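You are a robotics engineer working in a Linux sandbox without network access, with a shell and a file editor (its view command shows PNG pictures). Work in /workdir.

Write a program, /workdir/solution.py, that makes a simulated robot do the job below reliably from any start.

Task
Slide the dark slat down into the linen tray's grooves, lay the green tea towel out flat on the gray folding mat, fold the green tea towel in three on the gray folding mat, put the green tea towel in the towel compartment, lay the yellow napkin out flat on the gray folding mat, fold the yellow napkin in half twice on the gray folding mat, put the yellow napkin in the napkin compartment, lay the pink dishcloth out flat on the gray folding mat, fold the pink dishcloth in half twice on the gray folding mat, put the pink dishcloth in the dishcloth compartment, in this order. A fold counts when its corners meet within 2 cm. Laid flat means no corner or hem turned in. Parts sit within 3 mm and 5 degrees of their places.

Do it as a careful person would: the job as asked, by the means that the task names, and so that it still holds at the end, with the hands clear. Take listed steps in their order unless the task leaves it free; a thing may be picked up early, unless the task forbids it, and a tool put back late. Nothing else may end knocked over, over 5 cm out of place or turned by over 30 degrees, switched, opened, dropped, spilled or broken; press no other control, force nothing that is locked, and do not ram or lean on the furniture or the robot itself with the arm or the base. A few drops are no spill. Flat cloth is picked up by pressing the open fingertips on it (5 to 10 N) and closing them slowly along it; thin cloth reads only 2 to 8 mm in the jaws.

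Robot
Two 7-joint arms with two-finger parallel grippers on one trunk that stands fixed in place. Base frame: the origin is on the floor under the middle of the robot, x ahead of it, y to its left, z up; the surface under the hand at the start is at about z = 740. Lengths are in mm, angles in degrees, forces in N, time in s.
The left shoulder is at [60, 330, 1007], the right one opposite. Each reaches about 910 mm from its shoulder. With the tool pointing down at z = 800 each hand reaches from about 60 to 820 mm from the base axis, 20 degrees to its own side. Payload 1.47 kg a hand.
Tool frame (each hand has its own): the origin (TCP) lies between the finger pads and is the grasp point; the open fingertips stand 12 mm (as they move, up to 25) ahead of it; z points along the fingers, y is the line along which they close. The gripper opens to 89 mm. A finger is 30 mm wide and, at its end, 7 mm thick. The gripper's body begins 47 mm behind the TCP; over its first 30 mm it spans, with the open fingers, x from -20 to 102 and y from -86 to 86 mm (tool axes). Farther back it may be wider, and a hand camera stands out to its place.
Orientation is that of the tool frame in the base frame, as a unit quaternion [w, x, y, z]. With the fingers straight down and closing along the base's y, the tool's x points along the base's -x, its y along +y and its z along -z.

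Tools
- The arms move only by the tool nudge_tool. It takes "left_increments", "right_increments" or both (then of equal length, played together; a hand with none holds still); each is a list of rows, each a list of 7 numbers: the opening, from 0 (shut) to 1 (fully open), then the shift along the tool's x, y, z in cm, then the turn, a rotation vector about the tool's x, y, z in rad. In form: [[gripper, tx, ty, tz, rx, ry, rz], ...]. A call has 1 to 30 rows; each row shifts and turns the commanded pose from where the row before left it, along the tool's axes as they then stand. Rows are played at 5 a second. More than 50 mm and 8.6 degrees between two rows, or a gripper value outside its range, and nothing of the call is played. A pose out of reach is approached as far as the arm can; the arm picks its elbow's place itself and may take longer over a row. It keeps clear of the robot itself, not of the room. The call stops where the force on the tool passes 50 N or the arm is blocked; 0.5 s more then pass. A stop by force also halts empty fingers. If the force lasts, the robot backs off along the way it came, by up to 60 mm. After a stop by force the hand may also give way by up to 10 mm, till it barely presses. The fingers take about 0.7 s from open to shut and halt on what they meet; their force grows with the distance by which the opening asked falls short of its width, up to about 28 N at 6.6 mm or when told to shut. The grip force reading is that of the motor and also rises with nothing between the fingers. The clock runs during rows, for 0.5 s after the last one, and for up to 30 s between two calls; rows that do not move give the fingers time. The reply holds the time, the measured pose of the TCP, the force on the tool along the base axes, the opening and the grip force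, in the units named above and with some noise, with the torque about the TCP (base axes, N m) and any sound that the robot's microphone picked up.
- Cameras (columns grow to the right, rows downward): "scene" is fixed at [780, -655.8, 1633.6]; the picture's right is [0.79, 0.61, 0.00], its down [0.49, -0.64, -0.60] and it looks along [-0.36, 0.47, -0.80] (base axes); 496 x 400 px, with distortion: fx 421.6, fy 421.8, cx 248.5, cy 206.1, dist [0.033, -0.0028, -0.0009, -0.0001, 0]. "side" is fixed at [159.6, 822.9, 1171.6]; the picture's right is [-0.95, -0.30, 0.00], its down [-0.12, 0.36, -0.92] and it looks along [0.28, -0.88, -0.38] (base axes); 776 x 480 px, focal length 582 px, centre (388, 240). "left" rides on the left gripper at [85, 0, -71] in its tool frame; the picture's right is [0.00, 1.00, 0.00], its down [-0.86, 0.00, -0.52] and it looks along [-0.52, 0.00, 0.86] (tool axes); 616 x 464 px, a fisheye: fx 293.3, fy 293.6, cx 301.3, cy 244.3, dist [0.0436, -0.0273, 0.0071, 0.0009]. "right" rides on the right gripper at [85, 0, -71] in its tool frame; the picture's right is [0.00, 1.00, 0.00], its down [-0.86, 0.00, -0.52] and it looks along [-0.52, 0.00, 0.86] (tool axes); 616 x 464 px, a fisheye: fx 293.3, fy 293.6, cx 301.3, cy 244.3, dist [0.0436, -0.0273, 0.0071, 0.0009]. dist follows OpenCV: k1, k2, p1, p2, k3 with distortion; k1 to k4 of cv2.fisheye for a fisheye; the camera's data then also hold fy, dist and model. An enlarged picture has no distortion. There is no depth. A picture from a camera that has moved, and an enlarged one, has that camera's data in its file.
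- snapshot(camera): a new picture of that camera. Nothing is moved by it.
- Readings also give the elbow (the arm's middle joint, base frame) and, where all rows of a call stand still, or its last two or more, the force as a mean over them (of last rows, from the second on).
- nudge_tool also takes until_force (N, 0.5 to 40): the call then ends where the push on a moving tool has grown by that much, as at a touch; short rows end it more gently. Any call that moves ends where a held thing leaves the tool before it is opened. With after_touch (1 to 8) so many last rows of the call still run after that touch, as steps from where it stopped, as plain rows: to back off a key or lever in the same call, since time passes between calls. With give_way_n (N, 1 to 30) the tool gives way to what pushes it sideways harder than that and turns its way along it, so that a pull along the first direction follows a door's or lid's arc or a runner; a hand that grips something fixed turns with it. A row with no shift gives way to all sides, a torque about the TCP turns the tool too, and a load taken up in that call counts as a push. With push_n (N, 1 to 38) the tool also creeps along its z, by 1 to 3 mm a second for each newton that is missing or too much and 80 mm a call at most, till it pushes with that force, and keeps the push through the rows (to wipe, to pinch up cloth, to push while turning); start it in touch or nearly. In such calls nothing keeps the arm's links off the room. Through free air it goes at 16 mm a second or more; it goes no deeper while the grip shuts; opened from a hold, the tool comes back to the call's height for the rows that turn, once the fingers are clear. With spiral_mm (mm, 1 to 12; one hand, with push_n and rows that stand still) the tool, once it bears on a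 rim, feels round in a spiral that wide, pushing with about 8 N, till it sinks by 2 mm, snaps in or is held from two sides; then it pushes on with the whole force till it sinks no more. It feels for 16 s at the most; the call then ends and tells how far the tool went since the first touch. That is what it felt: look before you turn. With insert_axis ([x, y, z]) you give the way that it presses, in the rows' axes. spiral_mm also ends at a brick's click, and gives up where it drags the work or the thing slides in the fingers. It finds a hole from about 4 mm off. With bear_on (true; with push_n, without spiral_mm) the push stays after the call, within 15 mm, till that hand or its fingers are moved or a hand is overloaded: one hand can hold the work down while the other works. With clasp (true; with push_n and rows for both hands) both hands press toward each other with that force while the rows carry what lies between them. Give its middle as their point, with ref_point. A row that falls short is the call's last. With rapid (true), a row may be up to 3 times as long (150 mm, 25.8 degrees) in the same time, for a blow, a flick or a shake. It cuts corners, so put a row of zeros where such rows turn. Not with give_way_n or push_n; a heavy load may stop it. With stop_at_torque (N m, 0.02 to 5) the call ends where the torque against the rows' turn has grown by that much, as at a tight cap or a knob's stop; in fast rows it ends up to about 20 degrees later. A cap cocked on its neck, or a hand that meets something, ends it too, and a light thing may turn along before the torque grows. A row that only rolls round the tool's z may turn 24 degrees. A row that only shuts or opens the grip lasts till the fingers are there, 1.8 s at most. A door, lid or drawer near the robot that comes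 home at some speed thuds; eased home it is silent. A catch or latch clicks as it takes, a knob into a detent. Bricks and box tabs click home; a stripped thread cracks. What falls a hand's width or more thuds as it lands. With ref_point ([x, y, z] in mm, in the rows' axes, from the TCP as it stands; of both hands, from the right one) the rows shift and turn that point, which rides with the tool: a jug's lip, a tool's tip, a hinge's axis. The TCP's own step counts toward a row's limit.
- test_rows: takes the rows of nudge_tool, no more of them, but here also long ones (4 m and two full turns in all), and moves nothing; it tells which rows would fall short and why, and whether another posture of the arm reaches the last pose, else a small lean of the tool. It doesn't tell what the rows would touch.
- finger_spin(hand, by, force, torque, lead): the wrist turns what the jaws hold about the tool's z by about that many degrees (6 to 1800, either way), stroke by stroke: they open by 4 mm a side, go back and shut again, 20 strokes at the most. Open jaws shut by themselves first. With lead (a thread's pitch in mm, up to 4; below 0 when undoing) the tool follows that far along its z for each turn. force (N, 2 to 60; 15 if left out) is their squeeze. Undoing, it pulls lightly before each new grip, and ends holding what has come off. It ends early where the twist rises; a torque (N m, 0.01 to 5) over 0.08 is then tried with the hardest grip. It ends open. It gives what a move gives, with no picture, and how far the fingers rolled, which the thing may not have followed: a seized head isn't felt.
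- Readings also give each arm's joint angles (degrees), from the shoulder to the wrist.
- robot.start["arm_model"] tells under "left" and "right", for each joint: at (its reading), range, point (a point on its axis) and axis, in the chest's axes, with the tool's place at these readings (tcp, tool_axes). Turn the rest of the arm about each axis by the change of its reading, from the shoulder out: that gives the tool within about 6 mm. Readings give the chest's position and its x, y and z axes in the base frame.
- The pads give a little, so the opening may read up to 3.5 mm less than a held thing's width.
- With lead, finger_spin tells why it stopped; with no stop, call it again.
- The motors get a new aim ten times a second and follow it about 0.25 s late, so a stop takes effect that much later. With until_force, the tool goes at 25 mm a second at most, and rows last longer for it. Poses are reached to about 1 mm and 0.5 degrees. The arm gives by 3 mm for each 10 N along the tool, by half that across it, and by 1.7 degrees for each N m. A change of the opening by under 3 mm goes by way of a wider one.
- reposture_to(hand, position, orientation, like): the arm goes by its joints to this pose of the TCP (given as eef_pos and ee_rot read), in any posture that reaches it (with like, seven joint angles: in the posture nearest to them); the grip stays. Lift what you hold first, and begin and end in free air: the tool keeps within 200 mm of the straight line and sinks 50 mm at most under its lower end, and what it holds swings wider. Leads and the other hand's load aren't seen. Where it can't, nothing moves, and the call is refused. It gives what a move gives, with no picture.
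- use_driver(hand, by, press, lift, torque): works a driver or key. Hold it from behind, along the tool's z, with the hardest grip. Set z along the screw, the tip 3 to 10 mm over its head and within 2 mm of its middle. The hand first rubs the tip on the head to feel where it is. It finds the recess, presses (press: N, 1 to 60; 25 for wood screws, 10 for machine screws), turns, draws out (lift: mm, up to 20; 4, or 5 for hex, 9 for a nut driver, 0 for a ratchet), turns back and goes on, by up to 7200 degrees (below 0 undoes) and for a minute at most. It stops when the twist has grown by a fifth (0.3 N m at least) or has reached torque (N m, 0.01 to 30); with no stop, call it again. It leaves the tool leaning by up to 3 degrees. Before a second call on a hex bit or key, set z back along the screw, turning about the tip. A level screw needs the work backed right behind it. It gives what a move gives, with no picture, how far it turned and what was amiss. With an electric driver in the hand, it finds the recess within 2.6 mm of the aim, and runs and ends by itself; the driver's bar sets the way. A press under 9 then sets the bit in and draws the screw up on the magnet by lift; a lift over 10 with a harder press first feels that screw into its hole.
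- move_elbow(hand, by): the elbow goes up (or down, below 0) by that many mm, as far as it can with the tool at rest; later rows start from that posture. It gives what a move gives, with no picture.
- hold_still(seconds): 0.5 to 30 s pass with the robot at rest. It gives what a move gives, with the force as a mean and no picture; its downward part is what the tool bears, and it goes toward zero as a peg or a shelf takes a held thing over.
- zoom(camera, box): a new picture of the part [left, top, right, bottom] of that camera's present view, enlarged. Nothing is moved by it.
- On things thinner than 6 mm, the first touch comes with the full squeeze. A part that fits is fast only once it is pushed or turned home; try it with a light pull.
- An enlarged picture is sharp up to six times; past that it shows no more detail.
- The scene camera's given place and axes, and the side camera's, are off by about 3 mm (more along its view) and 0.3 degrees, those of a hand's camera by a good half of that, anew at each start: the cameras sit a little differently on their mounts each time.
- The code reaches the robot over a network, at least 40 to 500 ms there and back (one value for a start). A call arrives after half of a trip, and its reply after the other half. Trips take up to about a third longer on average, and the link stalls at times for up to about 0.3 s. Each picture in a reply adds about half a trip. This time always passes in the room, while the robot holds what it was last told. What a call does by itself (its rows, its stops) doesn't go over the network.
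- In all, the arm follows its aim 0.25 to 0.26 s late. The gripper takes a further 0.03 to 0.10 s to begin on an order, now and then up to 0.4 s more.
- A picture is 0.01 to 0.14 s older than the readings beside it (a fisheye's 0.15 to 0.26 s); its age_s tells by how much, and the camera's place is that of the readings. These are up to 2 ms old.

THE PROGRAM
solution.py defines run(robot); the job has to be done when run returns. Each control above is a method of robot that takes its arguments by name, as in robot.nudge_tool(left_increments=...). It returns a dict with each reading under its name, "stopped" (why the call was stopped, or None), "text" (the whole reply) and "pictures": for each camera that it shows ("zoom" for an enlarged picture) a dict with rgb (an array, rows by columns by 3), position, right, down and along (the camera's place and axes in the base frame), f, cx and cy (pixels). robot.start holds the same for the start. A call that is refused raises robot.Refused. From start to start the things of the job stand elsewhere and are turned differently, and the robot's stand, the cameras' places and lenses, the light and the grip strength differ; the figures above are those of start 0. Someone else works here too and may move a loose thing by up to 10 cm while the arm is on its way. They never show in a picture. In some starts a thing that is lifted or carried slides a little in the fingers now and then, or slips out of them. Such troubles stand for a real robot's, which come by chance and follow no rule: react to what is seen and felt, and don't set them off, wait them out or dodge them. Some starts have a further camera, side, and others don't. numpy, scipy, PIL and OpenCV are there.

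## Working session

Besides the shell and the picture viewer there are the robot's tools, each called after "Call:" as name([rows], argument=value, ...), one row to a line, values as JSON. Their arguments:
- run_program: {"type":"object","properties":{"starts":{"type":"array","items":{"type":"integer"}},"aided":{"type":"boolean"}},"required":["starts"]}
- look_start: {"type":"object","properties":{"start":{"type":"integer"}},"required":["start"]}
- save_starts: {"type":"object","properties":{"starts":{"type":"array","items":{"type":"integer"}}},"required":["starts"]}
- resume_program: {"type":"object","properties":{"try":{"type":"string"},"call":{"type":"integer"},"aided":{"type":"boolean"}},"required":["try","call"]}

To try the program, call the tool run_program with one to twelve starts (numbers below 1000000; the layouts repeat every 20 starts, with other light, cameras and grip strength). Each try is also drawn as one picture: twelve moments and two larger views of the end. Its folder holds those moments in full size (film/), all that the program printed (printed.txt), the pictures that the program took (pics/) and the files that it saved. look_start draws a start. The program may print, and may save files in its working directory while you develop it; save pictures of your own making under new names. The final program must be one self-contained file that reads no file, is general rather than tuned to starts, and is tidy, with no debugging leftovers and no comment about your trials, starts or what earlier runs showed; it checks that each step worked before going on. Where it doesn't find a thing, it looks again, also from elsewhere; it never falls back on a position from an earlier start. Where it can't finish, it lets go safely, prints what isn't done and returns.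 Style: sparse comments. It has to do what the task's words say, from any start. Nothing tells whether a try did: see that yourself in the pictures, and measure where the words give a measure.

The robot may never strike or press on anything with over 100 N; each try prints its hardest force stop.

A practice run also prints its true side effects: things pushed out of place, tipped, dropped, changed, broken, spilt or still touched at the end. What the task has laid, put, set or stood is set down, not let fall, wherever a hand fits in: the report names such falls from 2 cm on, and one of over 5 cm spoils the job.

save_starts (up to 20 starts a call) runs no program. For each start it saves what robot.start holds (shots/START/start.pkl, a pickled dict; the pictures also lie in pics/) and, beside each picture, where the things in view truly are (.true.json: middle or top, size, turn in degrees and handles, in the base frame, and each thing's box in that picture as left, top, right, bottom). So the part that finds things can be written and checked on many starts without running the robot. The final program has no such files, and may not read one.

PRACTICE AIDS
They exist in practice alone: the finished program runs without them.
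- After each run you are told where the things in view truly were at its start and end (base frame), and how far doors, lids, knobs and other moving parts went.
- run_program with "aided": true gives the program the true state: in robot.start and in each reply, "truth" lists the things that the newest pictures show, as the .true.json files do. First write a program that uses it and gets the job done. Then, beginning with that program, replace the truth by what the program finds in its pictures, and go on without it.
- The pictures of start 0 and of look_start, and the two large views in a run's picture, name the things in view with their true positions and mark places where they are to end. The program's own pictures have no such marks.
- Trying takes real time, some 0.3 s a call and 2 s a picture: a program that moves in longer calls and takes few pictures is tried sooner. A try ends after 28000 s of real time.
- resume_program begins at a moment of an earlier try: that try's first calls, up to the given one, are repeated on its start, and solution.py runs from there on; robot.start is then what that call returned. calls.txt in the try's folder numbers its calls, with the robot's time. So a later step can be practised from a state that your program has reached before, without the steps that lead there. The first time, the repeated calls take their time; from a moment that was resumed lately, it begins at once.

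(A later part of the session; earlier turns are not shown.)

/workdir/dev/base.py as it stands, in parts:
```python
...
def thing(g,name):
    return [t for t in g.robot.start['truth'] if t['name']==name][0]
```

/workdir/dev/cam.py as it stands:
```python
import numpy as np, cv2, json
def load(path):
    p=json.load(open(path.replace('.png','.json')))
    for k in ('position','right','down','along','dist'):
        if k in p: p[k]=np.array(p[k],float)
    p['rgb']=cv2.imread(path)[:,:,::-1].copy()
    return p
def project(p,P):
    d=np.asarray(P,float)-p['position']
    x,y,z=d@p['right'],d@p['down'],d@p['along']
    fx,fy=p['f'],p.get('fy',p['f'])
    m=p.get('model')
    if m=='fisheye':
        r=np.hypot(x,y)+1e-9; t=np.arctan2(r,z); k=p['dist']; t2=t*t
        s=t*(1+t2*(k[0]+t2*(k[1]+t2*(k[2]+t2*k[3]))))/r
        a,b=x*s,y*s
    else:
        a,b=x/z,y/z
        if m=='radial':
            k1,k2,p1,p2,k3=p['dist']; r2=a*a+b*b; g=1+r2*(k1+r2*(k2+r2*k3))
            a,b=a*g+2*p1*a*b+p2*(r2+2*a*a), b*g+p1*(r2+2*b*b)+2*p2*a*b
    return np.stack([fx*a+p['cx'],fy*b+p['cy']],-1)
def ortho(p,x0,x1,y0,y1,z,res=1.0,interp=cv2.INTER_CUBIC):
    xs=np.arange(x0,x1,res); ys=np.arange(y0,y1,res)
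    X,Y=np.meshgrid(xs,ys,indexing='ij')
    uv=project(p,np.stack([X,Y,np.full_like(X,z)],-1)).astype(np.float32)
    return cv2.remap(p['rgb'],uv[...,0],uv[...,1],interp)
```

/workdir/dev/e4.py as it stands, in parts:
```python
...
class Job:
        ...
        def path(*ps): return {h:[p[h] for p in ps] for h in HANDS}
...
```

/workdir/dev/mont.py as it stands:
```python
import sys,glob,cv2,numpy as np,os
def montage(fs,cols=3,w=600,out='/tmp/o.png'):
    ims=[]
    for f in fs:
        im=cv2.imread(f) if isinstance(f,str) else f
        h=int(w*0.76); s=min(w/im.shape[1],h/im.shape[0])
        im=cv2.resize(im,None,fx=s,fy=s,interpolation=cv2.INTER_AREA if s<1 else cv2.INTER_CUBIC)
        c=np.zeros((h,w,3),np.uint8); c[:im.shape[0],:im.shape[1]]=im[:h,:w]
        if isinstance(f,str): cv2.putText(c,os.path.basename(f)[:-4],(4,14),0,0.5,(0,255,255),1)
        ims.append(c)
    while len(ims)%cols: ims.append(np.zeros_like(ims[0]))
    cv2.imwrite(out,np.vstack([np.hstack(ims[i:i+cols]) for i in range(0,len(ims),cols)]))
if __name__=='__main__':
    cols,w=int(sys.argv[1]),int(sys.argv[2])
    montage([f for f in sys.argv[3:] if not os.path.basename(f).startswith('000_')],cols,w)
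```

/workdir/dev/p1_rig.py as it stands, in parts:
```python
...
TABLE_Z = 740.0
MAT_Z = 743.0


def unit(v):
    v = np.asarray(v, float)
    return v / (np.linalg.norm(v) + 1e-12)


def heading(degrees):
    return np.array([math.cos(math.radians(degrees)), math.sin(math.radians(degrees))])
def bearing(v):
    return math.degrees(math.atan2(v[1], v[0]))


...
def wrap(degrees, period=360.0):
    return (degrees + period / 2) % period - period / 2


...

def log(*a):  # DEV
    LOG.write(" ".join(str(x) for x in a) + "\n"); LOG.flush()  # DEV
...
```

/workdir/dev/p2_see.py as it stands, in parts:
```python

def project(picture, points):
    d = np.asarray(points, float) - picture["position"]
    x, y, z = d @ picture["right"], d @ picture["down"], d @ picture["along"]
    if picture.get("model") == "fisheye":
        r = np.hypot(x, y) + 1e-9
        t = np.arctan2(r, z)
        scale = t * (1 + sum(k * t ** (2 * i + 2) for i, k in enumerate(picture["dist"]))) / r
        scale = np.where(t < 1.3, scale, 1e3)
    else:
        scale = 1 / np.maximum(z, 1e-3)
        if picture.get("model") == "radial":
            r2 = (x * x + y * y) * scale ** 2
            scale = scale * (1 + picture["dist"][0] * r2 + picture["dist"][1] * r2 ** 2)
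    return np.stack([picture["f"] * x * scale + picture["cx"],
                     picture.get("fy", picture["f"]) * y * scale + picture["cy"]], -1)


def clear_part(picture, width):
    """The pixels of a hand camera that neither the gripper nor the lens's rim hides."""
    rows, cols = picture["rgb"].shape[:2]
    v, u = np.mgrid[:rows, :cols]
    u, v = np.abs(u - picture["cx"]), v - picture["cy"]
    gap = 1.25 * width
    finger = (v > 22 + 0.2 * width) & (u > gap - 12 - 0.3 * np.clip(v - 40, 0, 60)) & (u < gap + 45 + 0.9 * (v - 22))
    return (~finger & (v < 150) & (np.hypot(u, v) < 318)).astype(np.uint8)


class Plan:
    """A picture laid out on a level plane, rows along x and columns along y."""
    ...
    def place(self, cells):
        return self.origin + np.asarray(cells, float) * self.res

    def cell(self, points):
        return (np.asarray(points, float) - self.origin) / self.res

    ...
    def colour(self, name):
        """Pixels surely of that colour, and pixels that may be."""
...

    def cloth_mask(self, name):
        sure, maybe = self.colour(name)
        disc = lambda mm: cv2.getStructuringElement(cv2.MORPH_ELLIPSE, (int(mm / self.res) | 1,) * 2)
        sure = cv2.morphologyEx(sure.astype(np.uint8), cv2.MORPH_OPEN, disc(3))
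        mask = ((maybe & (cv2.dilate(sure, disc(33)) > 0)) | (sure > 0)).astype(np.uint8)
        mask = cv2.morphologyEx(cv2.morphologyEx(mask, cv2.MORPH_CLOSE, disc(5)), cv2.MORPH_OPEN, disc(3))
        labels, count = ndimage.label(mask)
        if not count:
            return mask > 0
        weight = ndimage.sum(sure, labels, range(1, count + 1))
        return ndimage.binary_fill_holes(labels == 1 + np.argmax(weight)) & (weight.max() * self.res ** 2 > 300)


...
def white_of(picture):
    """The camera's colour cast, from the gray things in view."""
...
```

View /tmp/o.png

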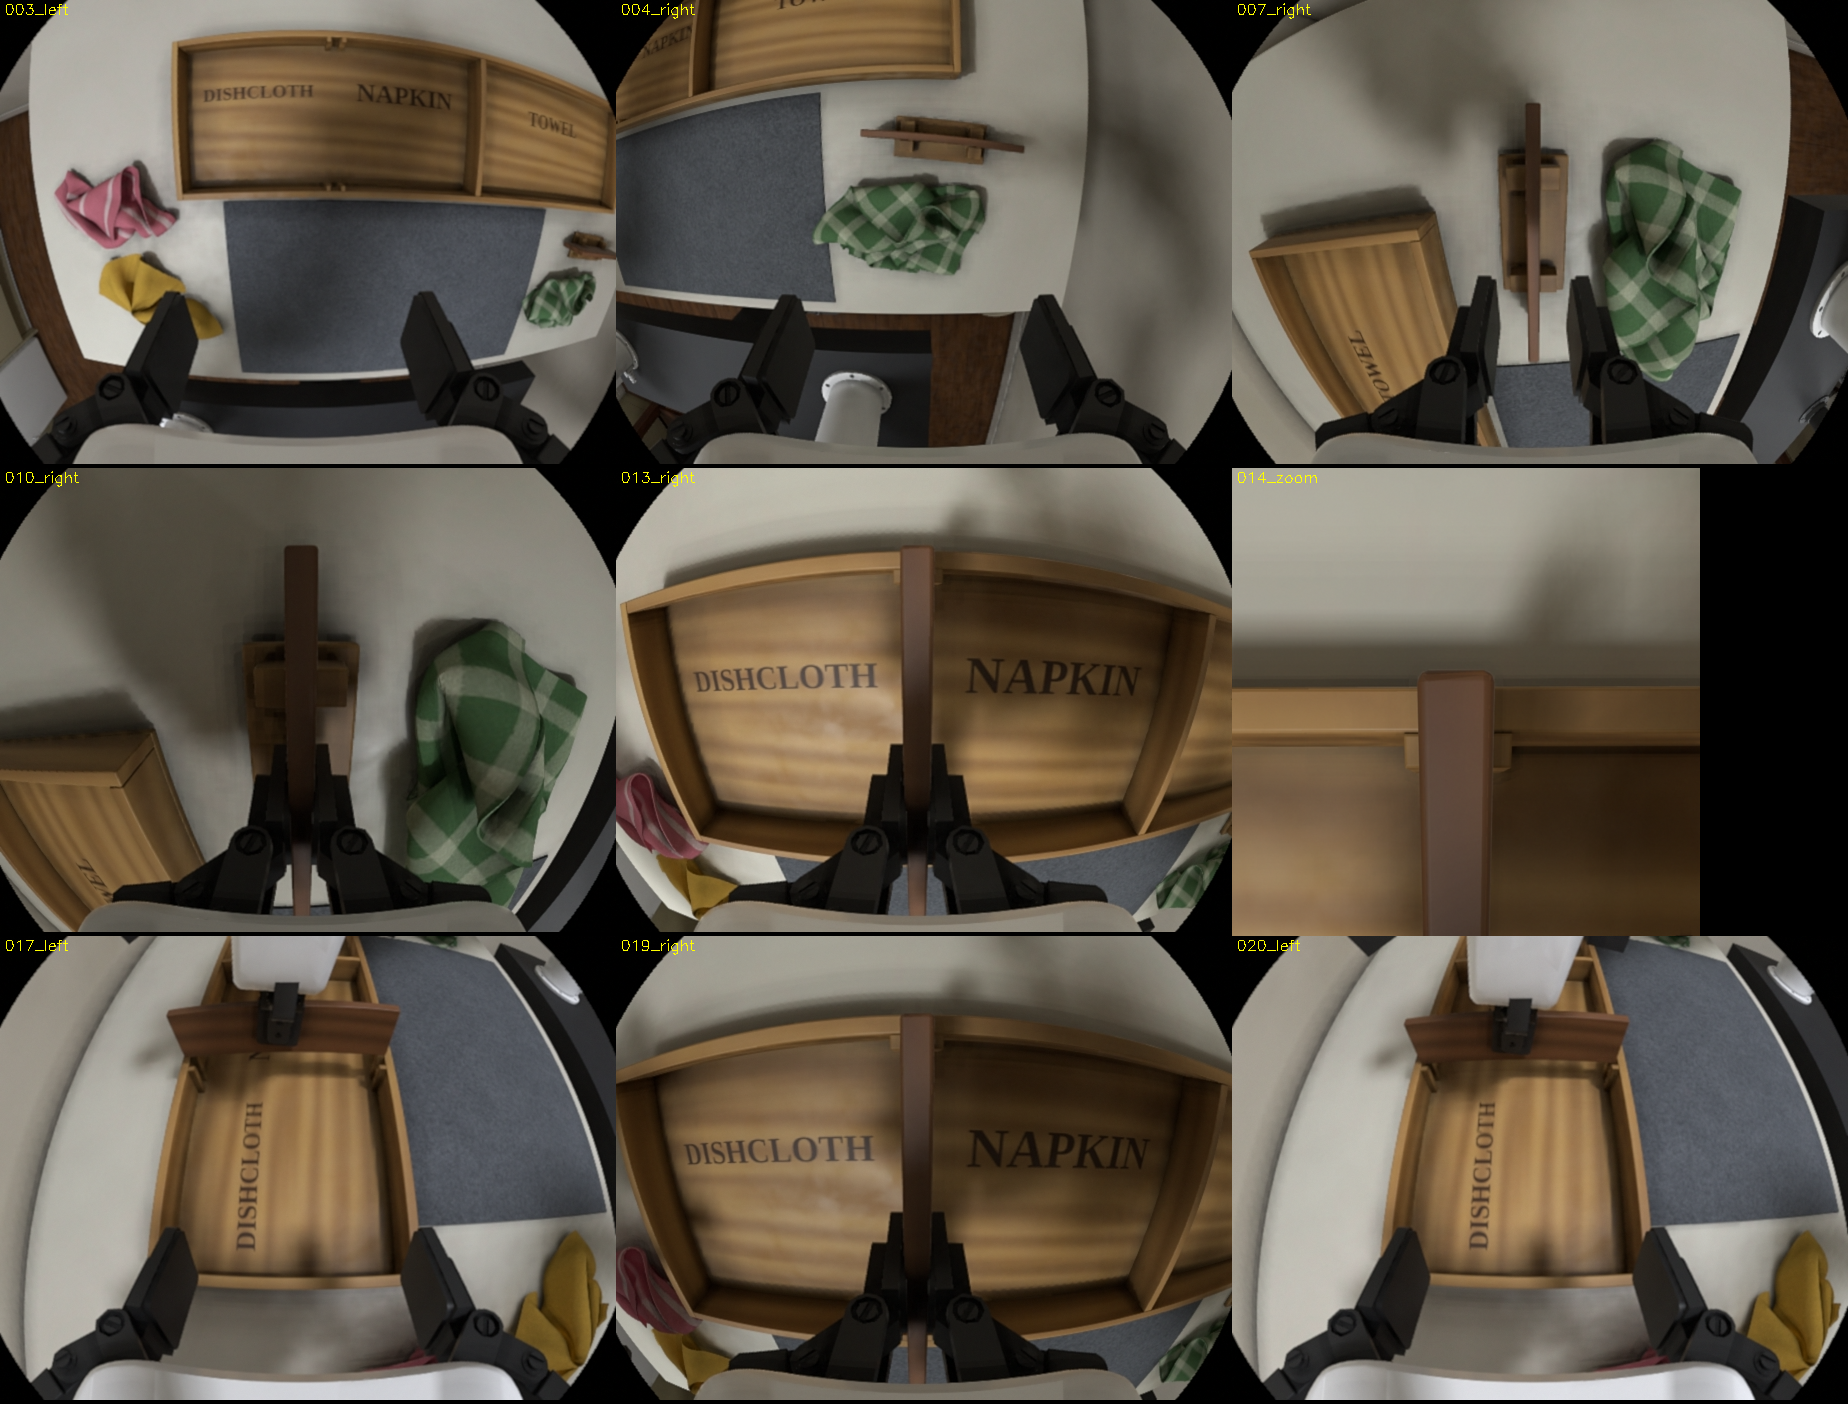

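```bash
cd /workdir; cat dev/lib.py; cat runs/012_start4/pics/013_right.json | head -c 900; echo; grep -E "^TRUTH (over|side|stuck right|lost)" runs/012_start7/log.txt runs/012_start3/log.txt | sed -E "s/, \{'name': '(linen|slat st).*//" | cut -c1-230; ls runs/012_start3/pics | grep png | head -14 | tr '\n' ' '; grep -m3 STOP runs/012_start4/log.txt | cut -c1-700
```

```text
import os,sys,json,glob,pickle
sys.path.insert(0,'/workdir/dev')
os.chdir('/tmp')
src=''.join(open(f).read() for f in sorted(glob.glob('/workdir/dev/p[0-9]_*.py')))
exec(compile(src,'all','exec'))
os.chdir('/workdir')
from cam import load, ortho
from mont import montage
np.set_printoptions(precision=2,suppress=True,linewidth=200)
def draw(shape,crop=None,scale=1.0):
    p=shape.plan; im=np.clip(p.rgb,0,255).astype(np.uint8)[:,:,::-1].copy()
    im=(255*(im/255)**.8).astype(np.uint8)
    im[~p.seen]//=2
    P=lambda q:tuple(int(round(v)) for v in p.cell(q)[::-1])
    for q in shape.line[::3]: im[P(q)[1]%im.shape[0],P(q)[0]%im.shape[1]]=(255,0,255)
    for t in shape.tips:
        cv2.circle(im,P(t.at),3,(0,0,255),1); cv2.putText(im,'%d'%t.angle,P(t.at-t.inward*14),0,0.4,(255,255,0),1)
    return im
{"position": [727.6, 38.6, 913.9], "right": [-0.0002, -1.0, -0.0027], "down": [-0.9198, -0.0009, 0.3925], "along": [-0.3925, 0.0026, -0.9198], "f": 293.3, "cx": 301.3, "cy": 244.3, "fy": 293.6, "dist": [0.0436, -0.0273, 0.0071, 0.0009], "model": "fisheye", "age_s": 0.254}
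runs/012_start7/log.txt:TRUTH over right [{'name': 'dark slat', 'centre': [653.0, 36.0, 811.0], 'size': [8.0, 174.0, 50.0], 'yaw': 90.0, 'tilt': 0, 'foot_top_z': [786.0, 837.0]}
runs/012_start7/log.txt:TRUTH side left [{'name': 'dark slat', 'centre': [653.0, 35.0, 811.0], 'size': [8.0, 174.0, 50.0], 'yaw': 90.0, 'tilt': 0, 'foot_top_z': [786.0, 837.0]}
runs/012_start7/log.txt:TRUTH stuck right [{'name': 'dark slat', 'centre': [653.0, 36.0, 807.0], 'size': [8.0, 174.0, 50.0], 'yaw': 90.0, 'tilt': 0, 'foot_top_z': [782.0, 832.0]}
runs/012_start7/log.txt:TRUTH stuck right [{'name': 'dark slat', 'centre': [654.0, 39.0, 806.0], 'size': [8.0, 174.0, 50.0], 'yaw': 90.0, 'tilt': 1, 'foot_top_z': [780.0, 832.0]}
runs/012_start3/log.txt:TRUTH over right [{'name': 'dark slat', 'centre': [543.0, -176.0, 781.0], 'size': [8.0, 174.0, 50.0], 'yaw': 0.0, 'tilt': 81, 'foot_top_z': [743.0, 819.0]}
runs/012_start3/log.txt:TRUTH lost right [{'name': 'dark slat', 'centre': [543.0, -176.0, 781.0], 'size': [8.0, 174.0, 50.0], 'yaw': 0.0, 'tilt': 81, 'foot_top_z': [743.0, 819.0]}
runs/012_start3/log.txt:TRUTH lost scene [{'name': 'dark slat', 'centre': [543.0, -176.0, 781.0], 'size': [8.0, 174.0, 50.0], 'yaw': 0.0, 'tilt': 81, 'foot_top_z': [743.0, 819.0]}
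runs/012_start3/log.txt:TRUTH lost right [{'name': 'dark slat', 'centre': [543.0, -176.0, 781.0], 'size': [8.0, 174.0, 50.0], 'yaw': 0.0, 'tilt': 81, 'foot_top_z': [743.0, 819.0]}
000_left.png 000_right.png 000_scene.png 000_side.png 001_scene.png 003_left.png 004_right.png 007_right.png 010_right.png 013_right.png 015_right.png 016_scene.png 018_right.png 021_right.png   20.1 n17 r [658, 39, 759, -180, 8, 0, 0] err [-0.9, 0.3, 38.7, 0.0] F [0.2, 0.2, -0.4] w 7.9 q [32, 50, 2, 70, -8, 54, 37] STOP stopped in row 7 (right hand): the force on the tool changed by as much as was asked; the commanded pose now lies on the row's line, as far along as the tool got // right joints allow a turn about the tool's z of: [160.0, -230.0] / stopped in row 7 (right hand): the force on the tool changed by as much as was asked; the commanded pose now lies on the row's line, as far along as the tool got
  23.3 n16 r [655, 39, 759, -180, 8, 0, 0] err [-0.7, 0.3, 39.1, 0.0] F [-0.2, -0.3, -0.3] w 7.9 q [32, 49, 2, 70, -7, 54, 37] STOP stopped in row 5 (right hand): the force on the tool changed by as much as was asked; the commanded pose now lies on the row's line, as far along as the tool got // right joints allow a turn about the tool's z of: [160.0, -230.0] / stopped in row 5 (right hand): the force on the tool changed by as much as was asked; the commanded pose now lies on the row's line, as far along as the tool got
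  26.8 n16 r [655, 39, 759, -180, 8, 0, 0] err [-1.2, 0.5, 38.5, 0.0] F [0.2, -0.1, 0.1] w 7.9 q [32, 49, 2, 70, -7, 54, 37] STOP stopped in row 6 (right hand): the force on the tool changed by as much as was asked; the commanded pose now lies on the row's line, as far along as the tool got // right joints allow a turn about the tool's z of: [160.0, -230.0] / stopped in row 6 (right hand): the force on the tool changed by as much as was asked; the commanded pose now lies on the row's line, as far along as the tool got
```

```bash
cd /workdir; cat > /tmp/c.py <<'EOF'
import sys; sys.path.insert(0,'dev')
import os; os.chdir('/workdir')
src=open('dev/p1_rig.py').read().split('def log(')[0]+open('dev/p2_see.py').read(); exec(src)
import json,glob
def load(f):
    p=json.load(open(f.replace('.png','.json')))
    for k in ('position','right','down','along'): p[k]=np.array(p[k],float)
    p['rgb']=cv2.imread(f)[:,:,::-1].copy(); return p
out=[]
for s,names in ((4,['004_right','007_right','017_left']),(3,['004_right','013_right','018_right']),(9,['004_right','007_right','017_left'])):
    fs=sorted(glob.glob(f'runs/012_start{s}/pics/*.png'))
    if s==3: names=[os.path.basename(f)[:-4] for f in fs if f.endswith('right.png')][4:7]
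    for n in names:
        p=load(f'runs/012_start{s}/pics/{n}.png'); w=white_of(load(f'runs/012_start{s}/pics/'+('004_right' if 'right' in n else '003_left')+'.png'))
        l=np.log(cv2.GaussianBlur(p['rgb'].astype(np.float32)/w,(0,0),.8)+4); r=l[...,0]-l[...,1]; b=l[...,2]-l[...,1]
        v=np.clip((r+0.55*b)*500+40,0,255).astype(np.uint8)
        out.append(cv2.applyColorMap(v,cv2.COLORMAP_TURBO))
cv2.imwrite('/tmp/o.png',cv2.resize(np.vstack([np.hstack(out[i:i+3]) for i in (0,3,6)]),None,fx=.8,fy=.8,interpolation=cv2.INTER_AREA))
EOF
python3 /tmp/c.py
```

```text
Traceback (most recent call last):
  File "/tmp/c.py", line 14, in <module>
    p=load(f'runs/012_start{s}/pics/{n}.png'); w=white_of(load(f'runs/012_start{s}/pics/'+('004_right' if 'right' in n else '003_left')+'.png'))
  File "/tmp/c.py", line 6, in load
    p=json.load(open(f.replace('.png','.json')))
                ~~~~^^^^^^^^^^^^^^^^^^^^^^^^^^^
FileNotFoundError: [Errno 2] No such file or directory: 'runs/012_start9/pics/007_right.json'
```

View /tmp/o.png

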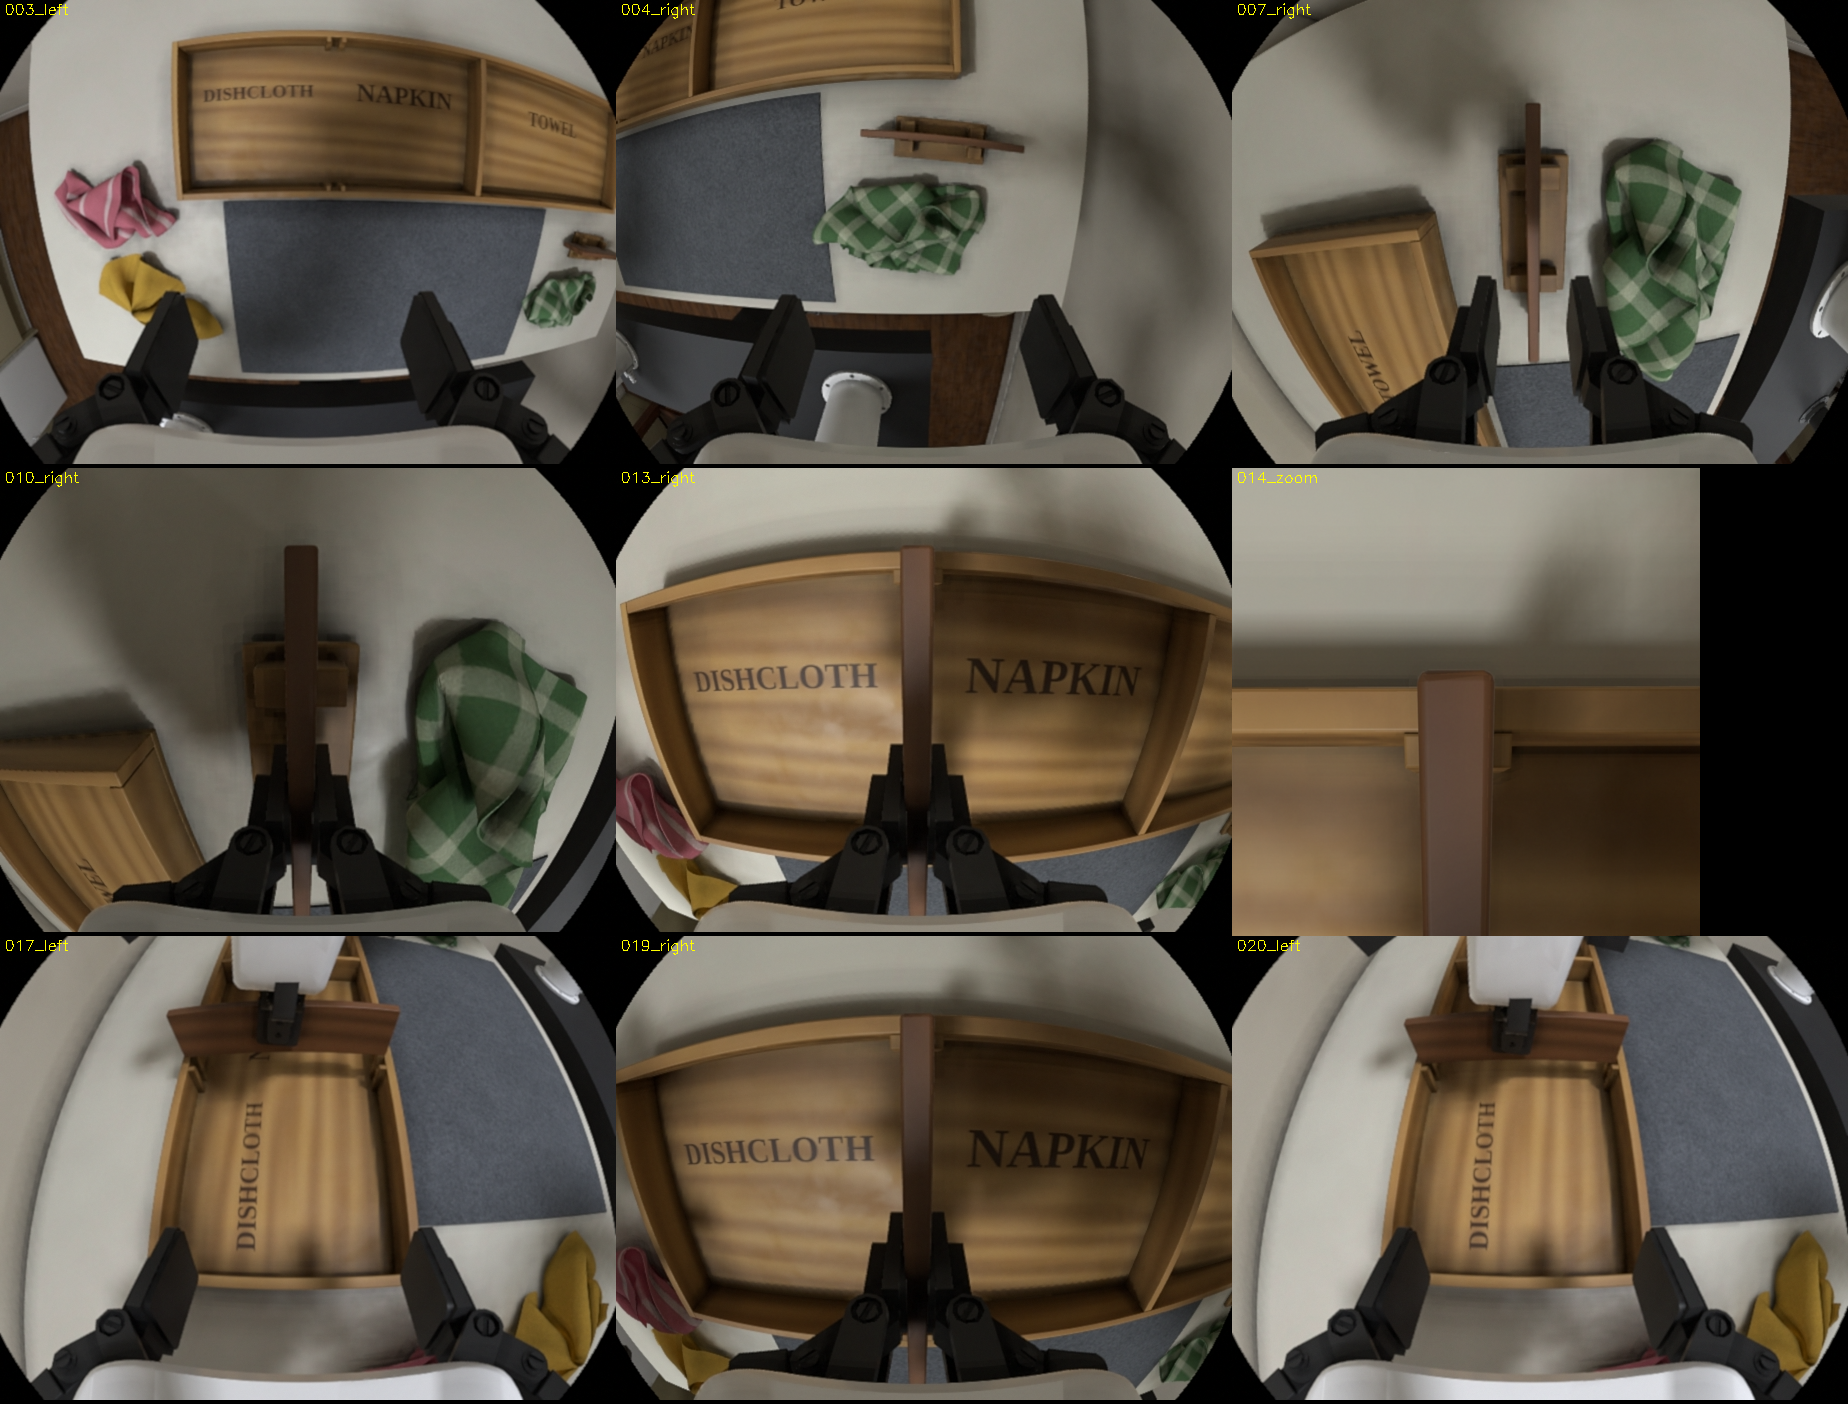

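```bash
cd /workdir; cat > /tmp/c.py <<'EOF'
exec(open('/workdir/dev/lib.py').read())
def pics(s):
    fs=[f for f in sorted(glob.glob(f'runs/012_start{s}/pics/*.png')) if not os.path.basename(f).startswith('000')]
    return [f for f in fs if f.endswith('right.png')],[f for f in fs if f.endswith('left.png')]
out=[]
for s in (4,3,9):
    R,L=pics(s)
    for f in ([R[0],R[1],L[1]] if s!=3 else [R[0],R[4],R[5]]):
        p=load(f); w=white_of(load(R[0] if 'right' in f else L[0]))
        l=np.log(cv2.GaussianBlur(p['rgb'].astype(np.float32)/w,(0,0),.8)+4); r=l[...,0]-l[...,1]; b=l[...,2]-l[...,1]
        v=np.clip((r+0.55*b)*500+40,0,255).astype(np.uint8)
        out.append(cv2.applyColorMap(v,cv2.COLORMAP_TURBO))
cv2.imwrite('/tmp/o2.png',cv2.resize(np.vstack([np.hstack(out[i:i+3]) for i in (0,3,6)]),None,fx=.75,fy=.75,interpolation=cv2.INTER_AREA))
EOF
cat dev/cam.py | head -12; python3 /tmp/c.py
```

```text
import numpy as np, cv2, json
def load(path):
    p=json.load(open(path.replace('.png','.json')))
    for k in ('position','right','down','along','dist'):
        if k in p: p[k]=np.array(p[k],float)
    p['rgb']=cv2.imread(path)[:,:,::-1].copy()
    return p
def project(p,P):
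    d=np.asarray(P,float)-p['position']
    x,y,z=d@p['right'],d@p['down'],d@p['along']
    fx,fy=p['f'],p.get('fy',p['f'])
    m=p.get('model')
```

View /tmp/o2.png

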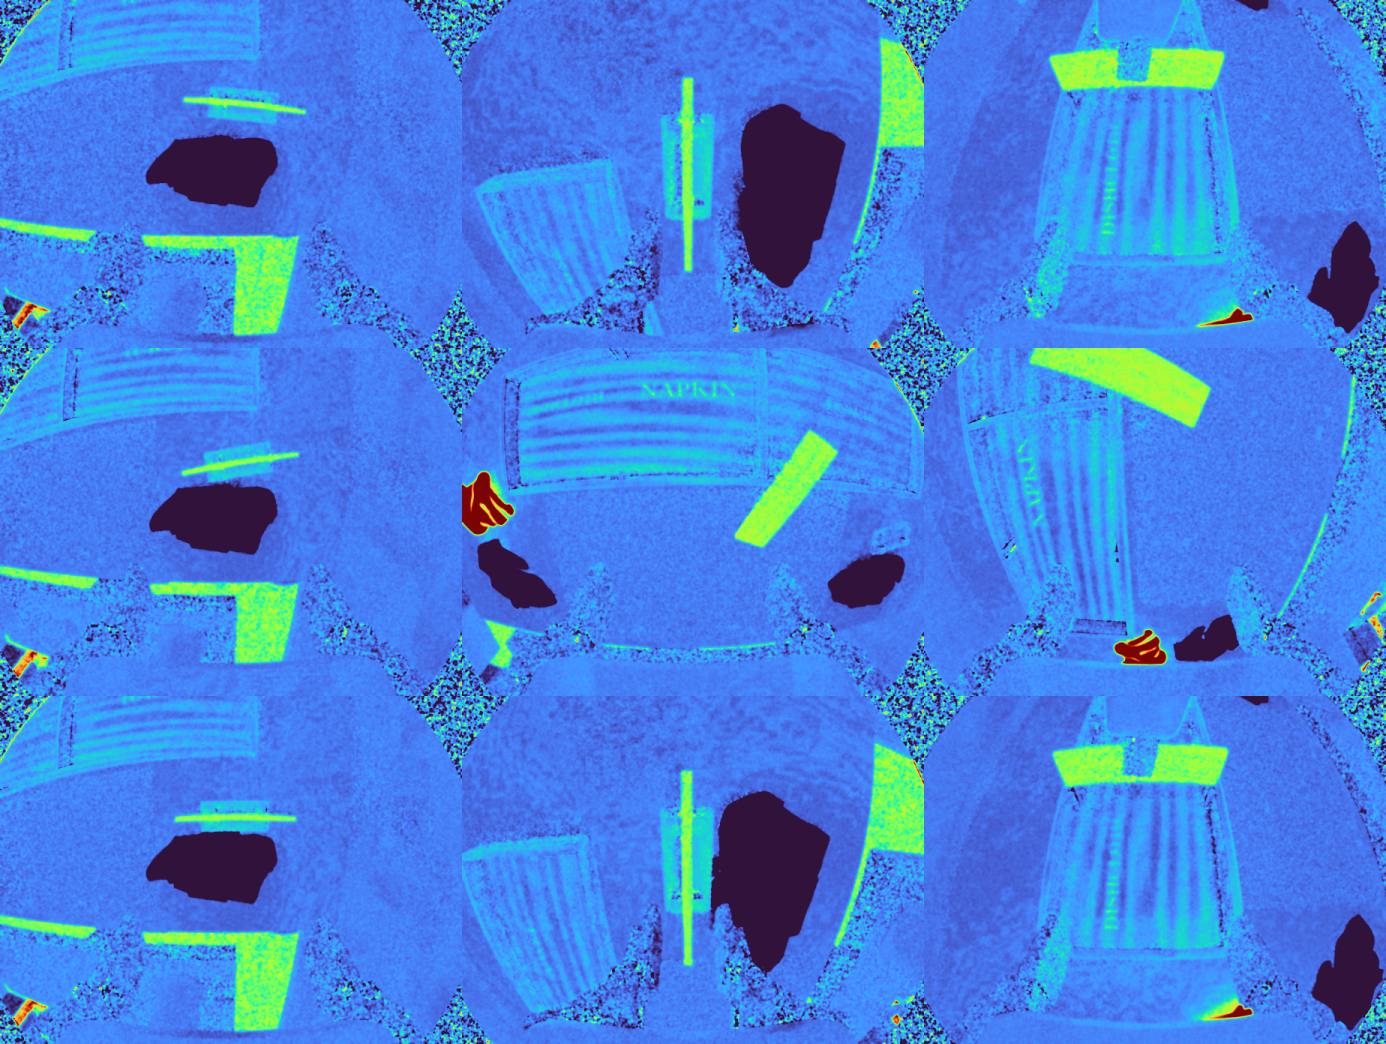

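```bash
cd /workdir; cat > /tmp/c.py <<'EOF'
exec(open('/workdir/dev/lib.py').read())
def pics(s):
    fs=[f for f in sorted(glob.glob(f'runs/012_start{s}/pics/*.png')) if not os.path.basename(f).startswith('000')]
    return [f for f in fs if f.endswith('right.png')],[f for f in fs if f.endswith('left.png')]
rows=[]
for kind in range(3):
  out=[]
  for s in (0,1,2,4,5,6,7,8):
    R,L=pics(s)
    p=load(L[0] if kind<2 else R[3]); box=(720,756,15,63) if kind!=1 else (548,584,15,63)
    pl=Plan(p,np.ones(p['rgb'].shape[:2],np.uint8),np.ones(3,np.float32),box,782,0.25)
    im=pl.rgb[:,:,::-1]; im=np.clip(im*200/np.percentile(im,98),0,255).astype(np.uint8).copy()
    for y in (29,39,49): cv2.line(im,(int((y-15)*4),0),(int((y-15)*4),8),(255,0,0),1)
    for x in (740,730,564,574): cv2.line(im,(0,int((x-box[0])*4)),(8,int((x-box[0])*4)),(255,0,0),1)
    out.append(im)
  rows.append(np.hstack(out))
cv2.imwrite('/tmp/o2.png',np.vstack(rows))
EOF
python3 /tmp/c.py
```

```text
(no output)
```

View /tmp/o2.png

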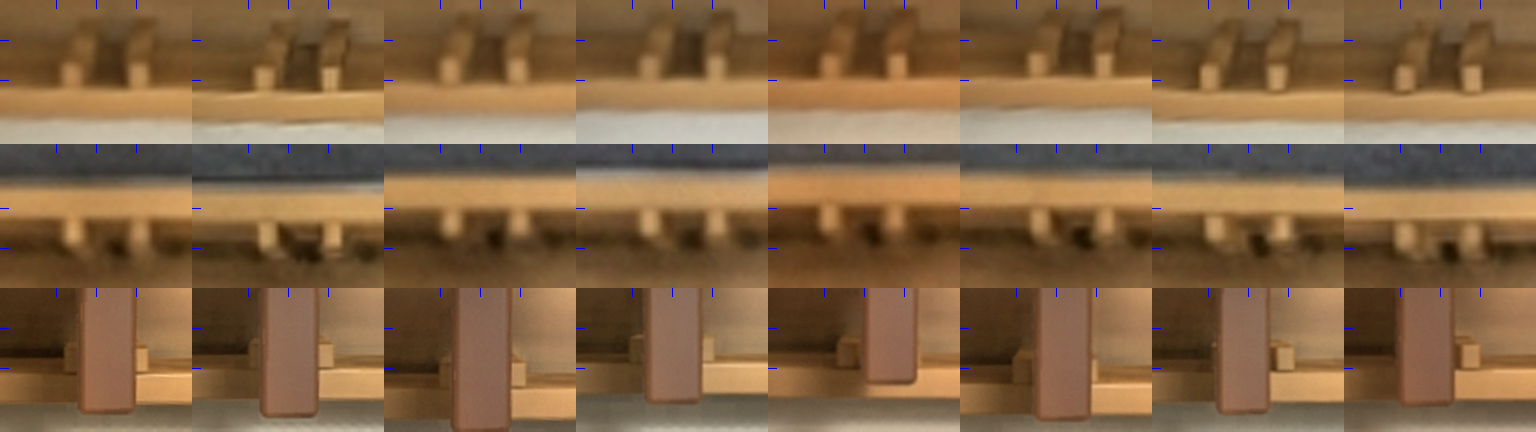

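```bash
cd /workdir; ls runs/012_start3 | head -20; python3 - <<'EOF'
import re
s=open('/workdir/dev/p2_see.py').read()
old=s[s.index('def project('):s.index('def clear_part(')]
new='''def project(picture, points):
    """Pixels of a hand camera's fisheye picture at which these points show."""
    d = np.asarray(points, float) - picture["position"]
    x, y, z = d @ picture["right"], d @ picture["down"], d @ picture["along"]
    r = np.hypot(x, y) + 1e-9
    t = np.arctan2(r, z)
    scale = t * (1 + sum(k * np.minimum(t, 1.3) ** (2 * i + 2) for i, k in enumerate(picture["dist"]))) / r
    return np.stack([picture["f"] * x * scale + picture["cx"], picture["fy"] * y * scale + picture["cy"]], -1)


'''
s=s.replace(old,new)
s=s.replace('''    def cloth_mask(self, name):''','''    def likeness(self, name):
        """From -1 to 1, how much each cell looks like that thing; 0 where it may be hidden."""
        r, b = self.red, self.blue
        dark_wood = np.minimum((r + 0.55 * b - 0.125) / 0.05, (-0.06 - b) / 0.05)
        cloth = np.any([self.colour(c)[0] for c in CLOTHS], axis=0)
        if name == "slat":
            level, hidden = dark_wood, (self.light < 22) & (np.hypot(r, b) < 0.2)
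        elif name == "tray":
            level, hidden = np.minimum(r - 0.17, -0.33 - b) / 0.08, cloth | (dark_wood > 0.6)
        else:
            level, hidden = np.minimum(b + 0.055, 0.1 - np.abs(r)) / 0.04, cloth
        return np.clip(level, -1, 1) * (self.seen & ~hidden)

    def patches(self, name, least):
        """The places of the cells of each patch of at least that area that looks like the thing."""
        mask = cv2.GaussianBlur(self.likeness(name).astype(np.float32), (0, 0), 1.2 / self.res) > 0.15
        labels, count = ndimage.label(mask)
        sizes = np.bincount(labels.ravel())[1:] * self.res ** 2
        return [self.place(np.argwhere(labels == i + 1)) for i in np.argsort(-sizes) if sizes[i] >= least]

    def shadow(self, points):
        """Where points in space show on the plane."""
        d = np.asarray(points, float) - self.eye
        return self.eye[:2] + d[..., :2] * (self.z - self.eye[2]) / np.minimum(d[..., 2:], -5.0)

    def cloth_mask(self, name):''')
s+='''

CORNERS = np.array(list(itertools.product((-0.5, 0.5), repeat=3)))
EDGES = np.array([(i, i | bit) for i in range(8) for bit in (1, 2, 4) if not i & bit])


class Box(NamedTuple):
    """A block in space; the columns of `axes` are its own x, y and z."""
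    centre: np.ndarray
    axes: np.ndarray
    size: tuple

    @classmethod
    def level(cls, xy, foot, yaw, size):
        return cls(np.array([*xy, foot + size[2] / 2]), Rotation.from_euler("z", yaw, degrees=True).as_matrix(), size)

    @property
    def xy(self):
        return self.centre[:2]

    @property
    def yaw(self):
        return bearing(self.axes[:, 0])

    def at(self, x=0.0, y=0.0, z=0.0):
        return self.centre + self.axes @ [x, y, z]

    def local(self, xy):
        return (np.asarray(xy, float) - self.xy) @ self.axes[:2, :2]

    def covers(self, xy, margin=0.0):
        return (np.abs(self.local(xy)) < np.array(self.size[:2]) / 2 + margin).all(-1)

    def corners(self):
        return self.centre + (CORNERS * self.size) @ self.axes.T

    def moved(self, step):
        """Shifted (mm) and turned (degrees) along and about its own axes."""
        turn = cv2.Rodrigues(np.radians(np.asarray(step[3:], float)))[0]
        return Box(self.at(*step[:3]), self.axes @ turn, self.size)

    def summed(self, plan, sums):
        """The sum of a layer over the block's silhouette, from the layer's running sums along its rows."""
        a, b = plan.cell(plan.shadow(self.corners()))[EDGES.T]
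        first, last = min(a[:, 0].min(), b[:, 0].min()), max(a[:, 0].max(), b[:, 0].max())
        rows = first + (last - first) * np.linspace(0.004, 0.996, 125)
        t = (rows[:, None] - a[:, 0]) / (b[:, 0] - a[:, 0] + 1e-9)
        cols, on = a[:, 1] + t * (b[:, 1] - a[:, 1]) + 0.5, (t >= 0) & (t <= 1)
        ends = np.r_[np.where(on, cols, 1e6).min(1), np.where(on, cols, -1e6).max(1)]
        value = ndimage.map_coordinates(sums, [np.r_[rows, rows] + 1, ends], order=1, mode="nearest")
        return (value[125:] - value[:125]).mean() * (last - first) * plan.res ** 2

    def fitted(self, plans, name, spread, rounds=2):
        """The nearby pose whose silhouettes match best, and how well, from 0 to 1; `spread` frees the six moves."""
        running = lambda layer: np.cumsum(np.pad(layer, 1), axis=1, dtype=np.float32)
        layers = [p.likeness(name) for p in plans]
        sums, free, box = [running(layer) for layer in layers], np.diag(spread)[np.flatnonzero(spread)], self
        score = lambda b, tables=sums: sum(b.summed(p, t) for p, t in zip(plans, tables))
        for k in range(rounds):
            simplex = np.vstack([np.zeros(len(free)), np.eye(len(free))]) * (-0.4) ** k
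            best = optimize.minimize(lambda x: -score(box.moved(x @ free)), simplex[0], method="Nelder-Mead",
                                     options=dict(initial_simplex=simplex, xatol=0.01, fatol=0.5, maxfev=400))
            box = box.moved(best.x @ free)
        wider = box._replace(size=tuple(s + 10 for s in box.size))
        found = score(wider, [running(np.maximum(layer, 0)) for layer in layers])
        return box, max(score(box), 0) / max(found, score(box, [running(p.seen) for p in plans]), 1)
'''
open('/workdir/dev/p2_see.py','w').write(s)
s=open('/workdir/dev/p1_rig.py').read()
s=s.replace('''MAT_Z = 743.0
''','''MAT_Z = 743.0
TRAY_FLOOR = 746.0
RIM_Z = 782.0
MAT_SIZE = (290.0, 500.0, 3.0)
TRAY_SIZE = (192.0, 714.0, 42.0)
SLAT_SIZE = (174.0, 8.0, 50.0)
WALL = 8.0
CLOTHS = {"green": (416.0, 270.0), "yellow": (260.0, 260.0), "pink": (256.0, 256.0)}
''')
open('/workdir/dev/p1_rig.py','w').write(s)
EOF
cat > /tmp/c.py <<'EOF'
exec(open('/workdir/dev/lib.py').read())
import time,re,ast
def pics(s):
    fs=[f for f in sorted(glob.glob(f'runs/012_start{s}/pics/*.png')) if not os.path.basename(f).startswith('000')]
    return [f for f in fs if f.endswith('right.png')],[f for f in fs if f.endswith('left.png')]
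def truth(s,tag):
    for l in open(f'runs/012_start{s}/log.txt'):
        if l.startswith('TRUTH '+tag): return [t for t in ast.literal_eval(l[l.index('['):]) if t['name']=='dark slat'][0]
def D(b): return np.r_[b.centre,b.yaw,np.degrees(np.arcsin(b.axes[2,:2]))].round(1)
for s in range(12):
    R,L=pics(s); W={'r':white_of(load(R[0])),'l':white_of(load(L[0]))}
    def plan(f,box,z,res,w): p=load(f); return Plan(p,clear_part(p,w),W['r' if 'right' in f else 'l'],box,z,res)
    t0=time.time()
    P=[plan(f,(200,860,-680,560),762,2.,89) for f in (L[0],R[0])]
    pts=np.vstack([p.patches('tray',8000)[0] for p in P]); c,sz,a=cv2.minAreaRect(pts.astype(np.float32))
    tray,q=Box.level(c,740,wrap(a+90*(sz[0]>sz[1]),180),TRAY_SIZE).fitted(P,'tray',[8,8,0,0,0,2])
    pts=P[0].patches('mat',8000); pts=[x for x in pts if x[:,0].mean()>260][0]; c,sz,a=cv2.minAreaRect(pts.astype(np.float32))
    mat,q2=Box.level(c,740,wrap(a+90*(sz[0]>sz[1]),180),MAT_SIZE).fitted(P,'mat',[8,8,0,0,0,2])
    t1=time.time()
    T=truth(s,'survey right'); c=T['centre']
    Q=[plan(f,(c[0]-180,c[0]+180,c[1]-180,c[1]+180),770,1.,w) for f,w in ((R[0],89),(R[1],30))]
    sl,q3=Box.level(np.add(c[:2],[6,-8]),742,T['yaw']+93,SLAT_SIZE).fitted(Q,'slat',[8,8,8,10,5,5])
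    print(s,'tray',D(tray)[[0,1,3]],round(q,2),'mat',D(mat)[[0,1,3]],round(q2,2),np.round(sz),'slat err',D(sl)-np.r_[c,T['yaw']+90,0,0],round(q3,2),round(t1-t0,1),round(time.time()-t1,1))
    if s==3: continue
    T=truth(s,'side left'); S=[plan(L[1],(480,830,-330,290),790,1.,89)]
    tr,q=tray.fitted(S,'tray',[3,3,3,0,0,1]); sl,q2=Box.level((652,T['centre'][1]),790,0,SLAT_SIZE).fitted(S,'slat',[4,0,4,0,3,0])
    print('    side: tray',D(tr)[:4],round(q,2),'slat',D(sl),round(q2,2),'rel err x,z',(sl.centre-tr.at(y=169)-(np.array(T['centre'])-[652,39,761]))[[0,2]].round(1))
EOF
python3 /tmp/c.py
```

```text
calls.txt
film
film.png
log.txt
pics
printed.txt
solution.py
top00.png
top01.png
top02.png
top03.png
top04.png
top05.png
top06.png
top07.png
0 tray [ 655.  -129.1   -0. ] 0.95 mat [402.3 -64.7  -0.5] 0.84 [466. 268.] slat err [  1.5   5.1 -27.9   0.3  13.3  -0.2] 0.42 0.4 0.4
    side: tray [ 653.7 -131.   757.7    0. ] 0.32 slat [651.7  38.  816.8   0.   -0.    0. ] 0.28 rel err x,z [-0.9  2. ]
1 tray [ 654.9 -129.6   -0.1] 0.94 mat [402.4 -66.5  -0. ] 0.89 [268. 466.] slat err [  3.   -0.9 -16.3  -0.5   0.3  -2.6] 0.45 0.3 0.3
    side: tray [ 652.6 -131.2  760.1    0. ] 0.33 slat [651.4  38.  817.1   0.   -0.1   0. ] 0.33 rel err x,z [-1.1  1. ]
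2 tray [ 653.2 -131.     0. ] 0.93 mat [403.2 -68.8  -0. ] 0.89 [470. 270.] slat err [ 4.5 -0.7  9.4 -0.7 -9.  -2.9] 0.47 0.5 0.5
    side: tray [ 651.2 -130.2  760.8    0. ] 0.3 slat [649.8  38.  817.6   0.   -0.1   0. ] 0.38 rel err x,z [-0.4  0.9]
3 tray [ 653.3 -130.8   -0. ] 0.95 mat [400.6 -69.   -0.4] 0.88 [472. 272.] slat err [  0.5   4.4 -20.2  -0.1   9.6   1. ] 0.47 0.3 0.4
4 tray [ 652.6 -130.9    0.2] 0.94 mat [400.1 -67.8   0. ] 0.89 [470. 270.] slat err [ -0.2   2.1 -13.    0.2   7.8  -1.2] 0.53 0.4 0.4
    side: tray [ 654.7 -129.1  758.2    0. ] 0.27 slat [655.8  40.  815.1   0.   -0.5   0. ] 0.42 rel err x,z [0.1 1. ]
5 tray [ 652.9 -130.9    0.3] 0.94 mat [399.8 -69.4  -0.2] 0.87 [472. 272.] slat err [  5.5   2.9 -52.7  -0.3  10.3  -0.4] 0.6 0.3 0.4
    side: tray [ 651.4 -130.1  759.7    0.2] 0.34 slat [646.7  40.  816.1   0.   -0.4   0. ] 0.28 rel err x,z [-0.2  1.3]
6 tray [ 653.1 -129.1    0.3] 0.92 mat [401.8 -65.9  -0.3] 0.88 [466. 268.] slat err [  4.2  -2.4 -30.3  -0.5 -12.3  -1.1] 0.38 0.3 0.4
    side: tray [ 652.6 -131.3  757.9    0. ] 0.29 slat [648.2  41.  813.5   0.   -0.    0. ] 0.42 rel err x,z [-1.4  2.6]
7 tray [ 653.9 -130.9   -0.2] 0.94 mat [401.2 -69.1  -0.3] 0.92 [472. 274.] slat err [  2.   -0.2 -10.2   0.2   6.1  -1.1] 0.54 0.5 0.4
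    side: tray [ 650.4 -129.1  761.8   -0.2] 0.33 slat [651.3  35.  811.9   0.    0.4   0. ] 0.35 rel err x,z [-0.6  0.1]
8 tray [ 655.1 -132.8    0.1] 0.95 mat [401.6 -70.4  -0.3] 0.9 [470. 270.] slat err [-0.1  1.1  9.8  0.1 -9.2 -2.1] 0.47 0.3 0.5
    side: tray [ 652.9 -131.2  759.2    0.2] 0.33 slat [650.6  37.  816.4   0.   -0.5   0. ] 0.41 rel err x,z [-0.7  2.2]
9 tray [ 652.1 -131.     0.2] 0.92 mat [401.4 -69.   -0.4] 0.9 [470. 270.] slat err [  1.7   4.  -15.9   0.1  10.1   0.9] 0.51 0.4 0.5
    side: tray [ 651.2 -132.1  757.2    0. ] 0.3 slat [650.9  41.  813.4   0.   -0.2   0. ] 0.26 rel err x,z [-0.3  2.2]
10 tray [ 653.7 -130.8   -0. ] 0.95 mat [400.5 -67.4  -0.5] 0.85 [468. 270.] slat err [  0.8   6.4 -21.1  -0.1  14.4   0.2] 0.47 0.4 0.4
    side: tray [ 653.8 -132.2  759.5    0.1] 0.31 slat [652.9  39.  815.9   0.   -0.2   0. ] 0.32 rel err x,z [-0.6  1.5]
11 tray [ 651.5 -129.6    0.3] 0.92 mat [400.  -66.8  -0.6] 0.86 [469. 271.] slat err [  2.6   3.2 -11.8   0.    6.   -1.7] 0.65 0.3 0.3
    side: tray [ 655.6 -130.7  757.6    0.2] 0.3 slat [655.4  39.  815.1   0.   -0.    0. ] 0.29 rel err x,z [-0.7  1.5]
```

```bash
cd /workdir; cat >> dev/lib.py <<'EOF'
def show(plan,name,boxes=()):
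    l=plan.likeness(name); im=np.clip(plan.rgb,0,255).astype(np.uint8)[:,:,::-1].copy(); g=cv2.cvtColor((l*127+128).astype(np.uint8),cv2.COLOR_GRAY2BGR)
    for b in boxes:
        c=plan.cell(plan.shadow(b.corners()))[:,::-1]
        for i,j in EDGES:
            for x in (im,g): cv2.line(x,tuple((c[i]*16).astype(int).tolist()),tuple((c[j]*16).astype(int).tolist()),(0,0,255),1,cv2.LINE_AA,4)
    return np.vstack([im,g])
def hs(ims):
    H=max(i.shape[0] for i in ims); return np.hstack([np.pad(i,((0,H-i.shape[0]),(0,4),(0,0))) for i in ims])
EOF
sed -i 's/for s in range(12):/for s in [5]:/' /tmp/c.py; cat >> /tmp/c.py <<'EOF'
sl0,_=Box.level(np.add(c[:2],[6,-8]),742,truth(s,'survey right')['yaw']+93,SLAT_SIZE).fitted(Q,'slat',[8,8,8,10,5,5])
cv2.imwrite('/tmp/o2.png',hs([show(Q[0],'slat',[sl0]),show(Q[1],'slat',[sl0]),show(S[0],'slat',[sl]),show(S[0],'tray',[tr])]))
EOF
python3 /tmp/c.py
```

```text
5 tray [ 652.9 -130.9    0.3] 0.94 mat [399.8 -69.4  -0.2] 0.87 [472. 272.] slat err [  5.5   2.9 -52.7  -0.3  10.3  -0.4] 0.6 0.6 0.7
    side: tray [ 651.4 -130.1  759.7    0.2] 0.34 slat [646.7  40.  816.1   0.   -0.4   0. ] 0.28 rel err x,z [-0.2  1.3]
```

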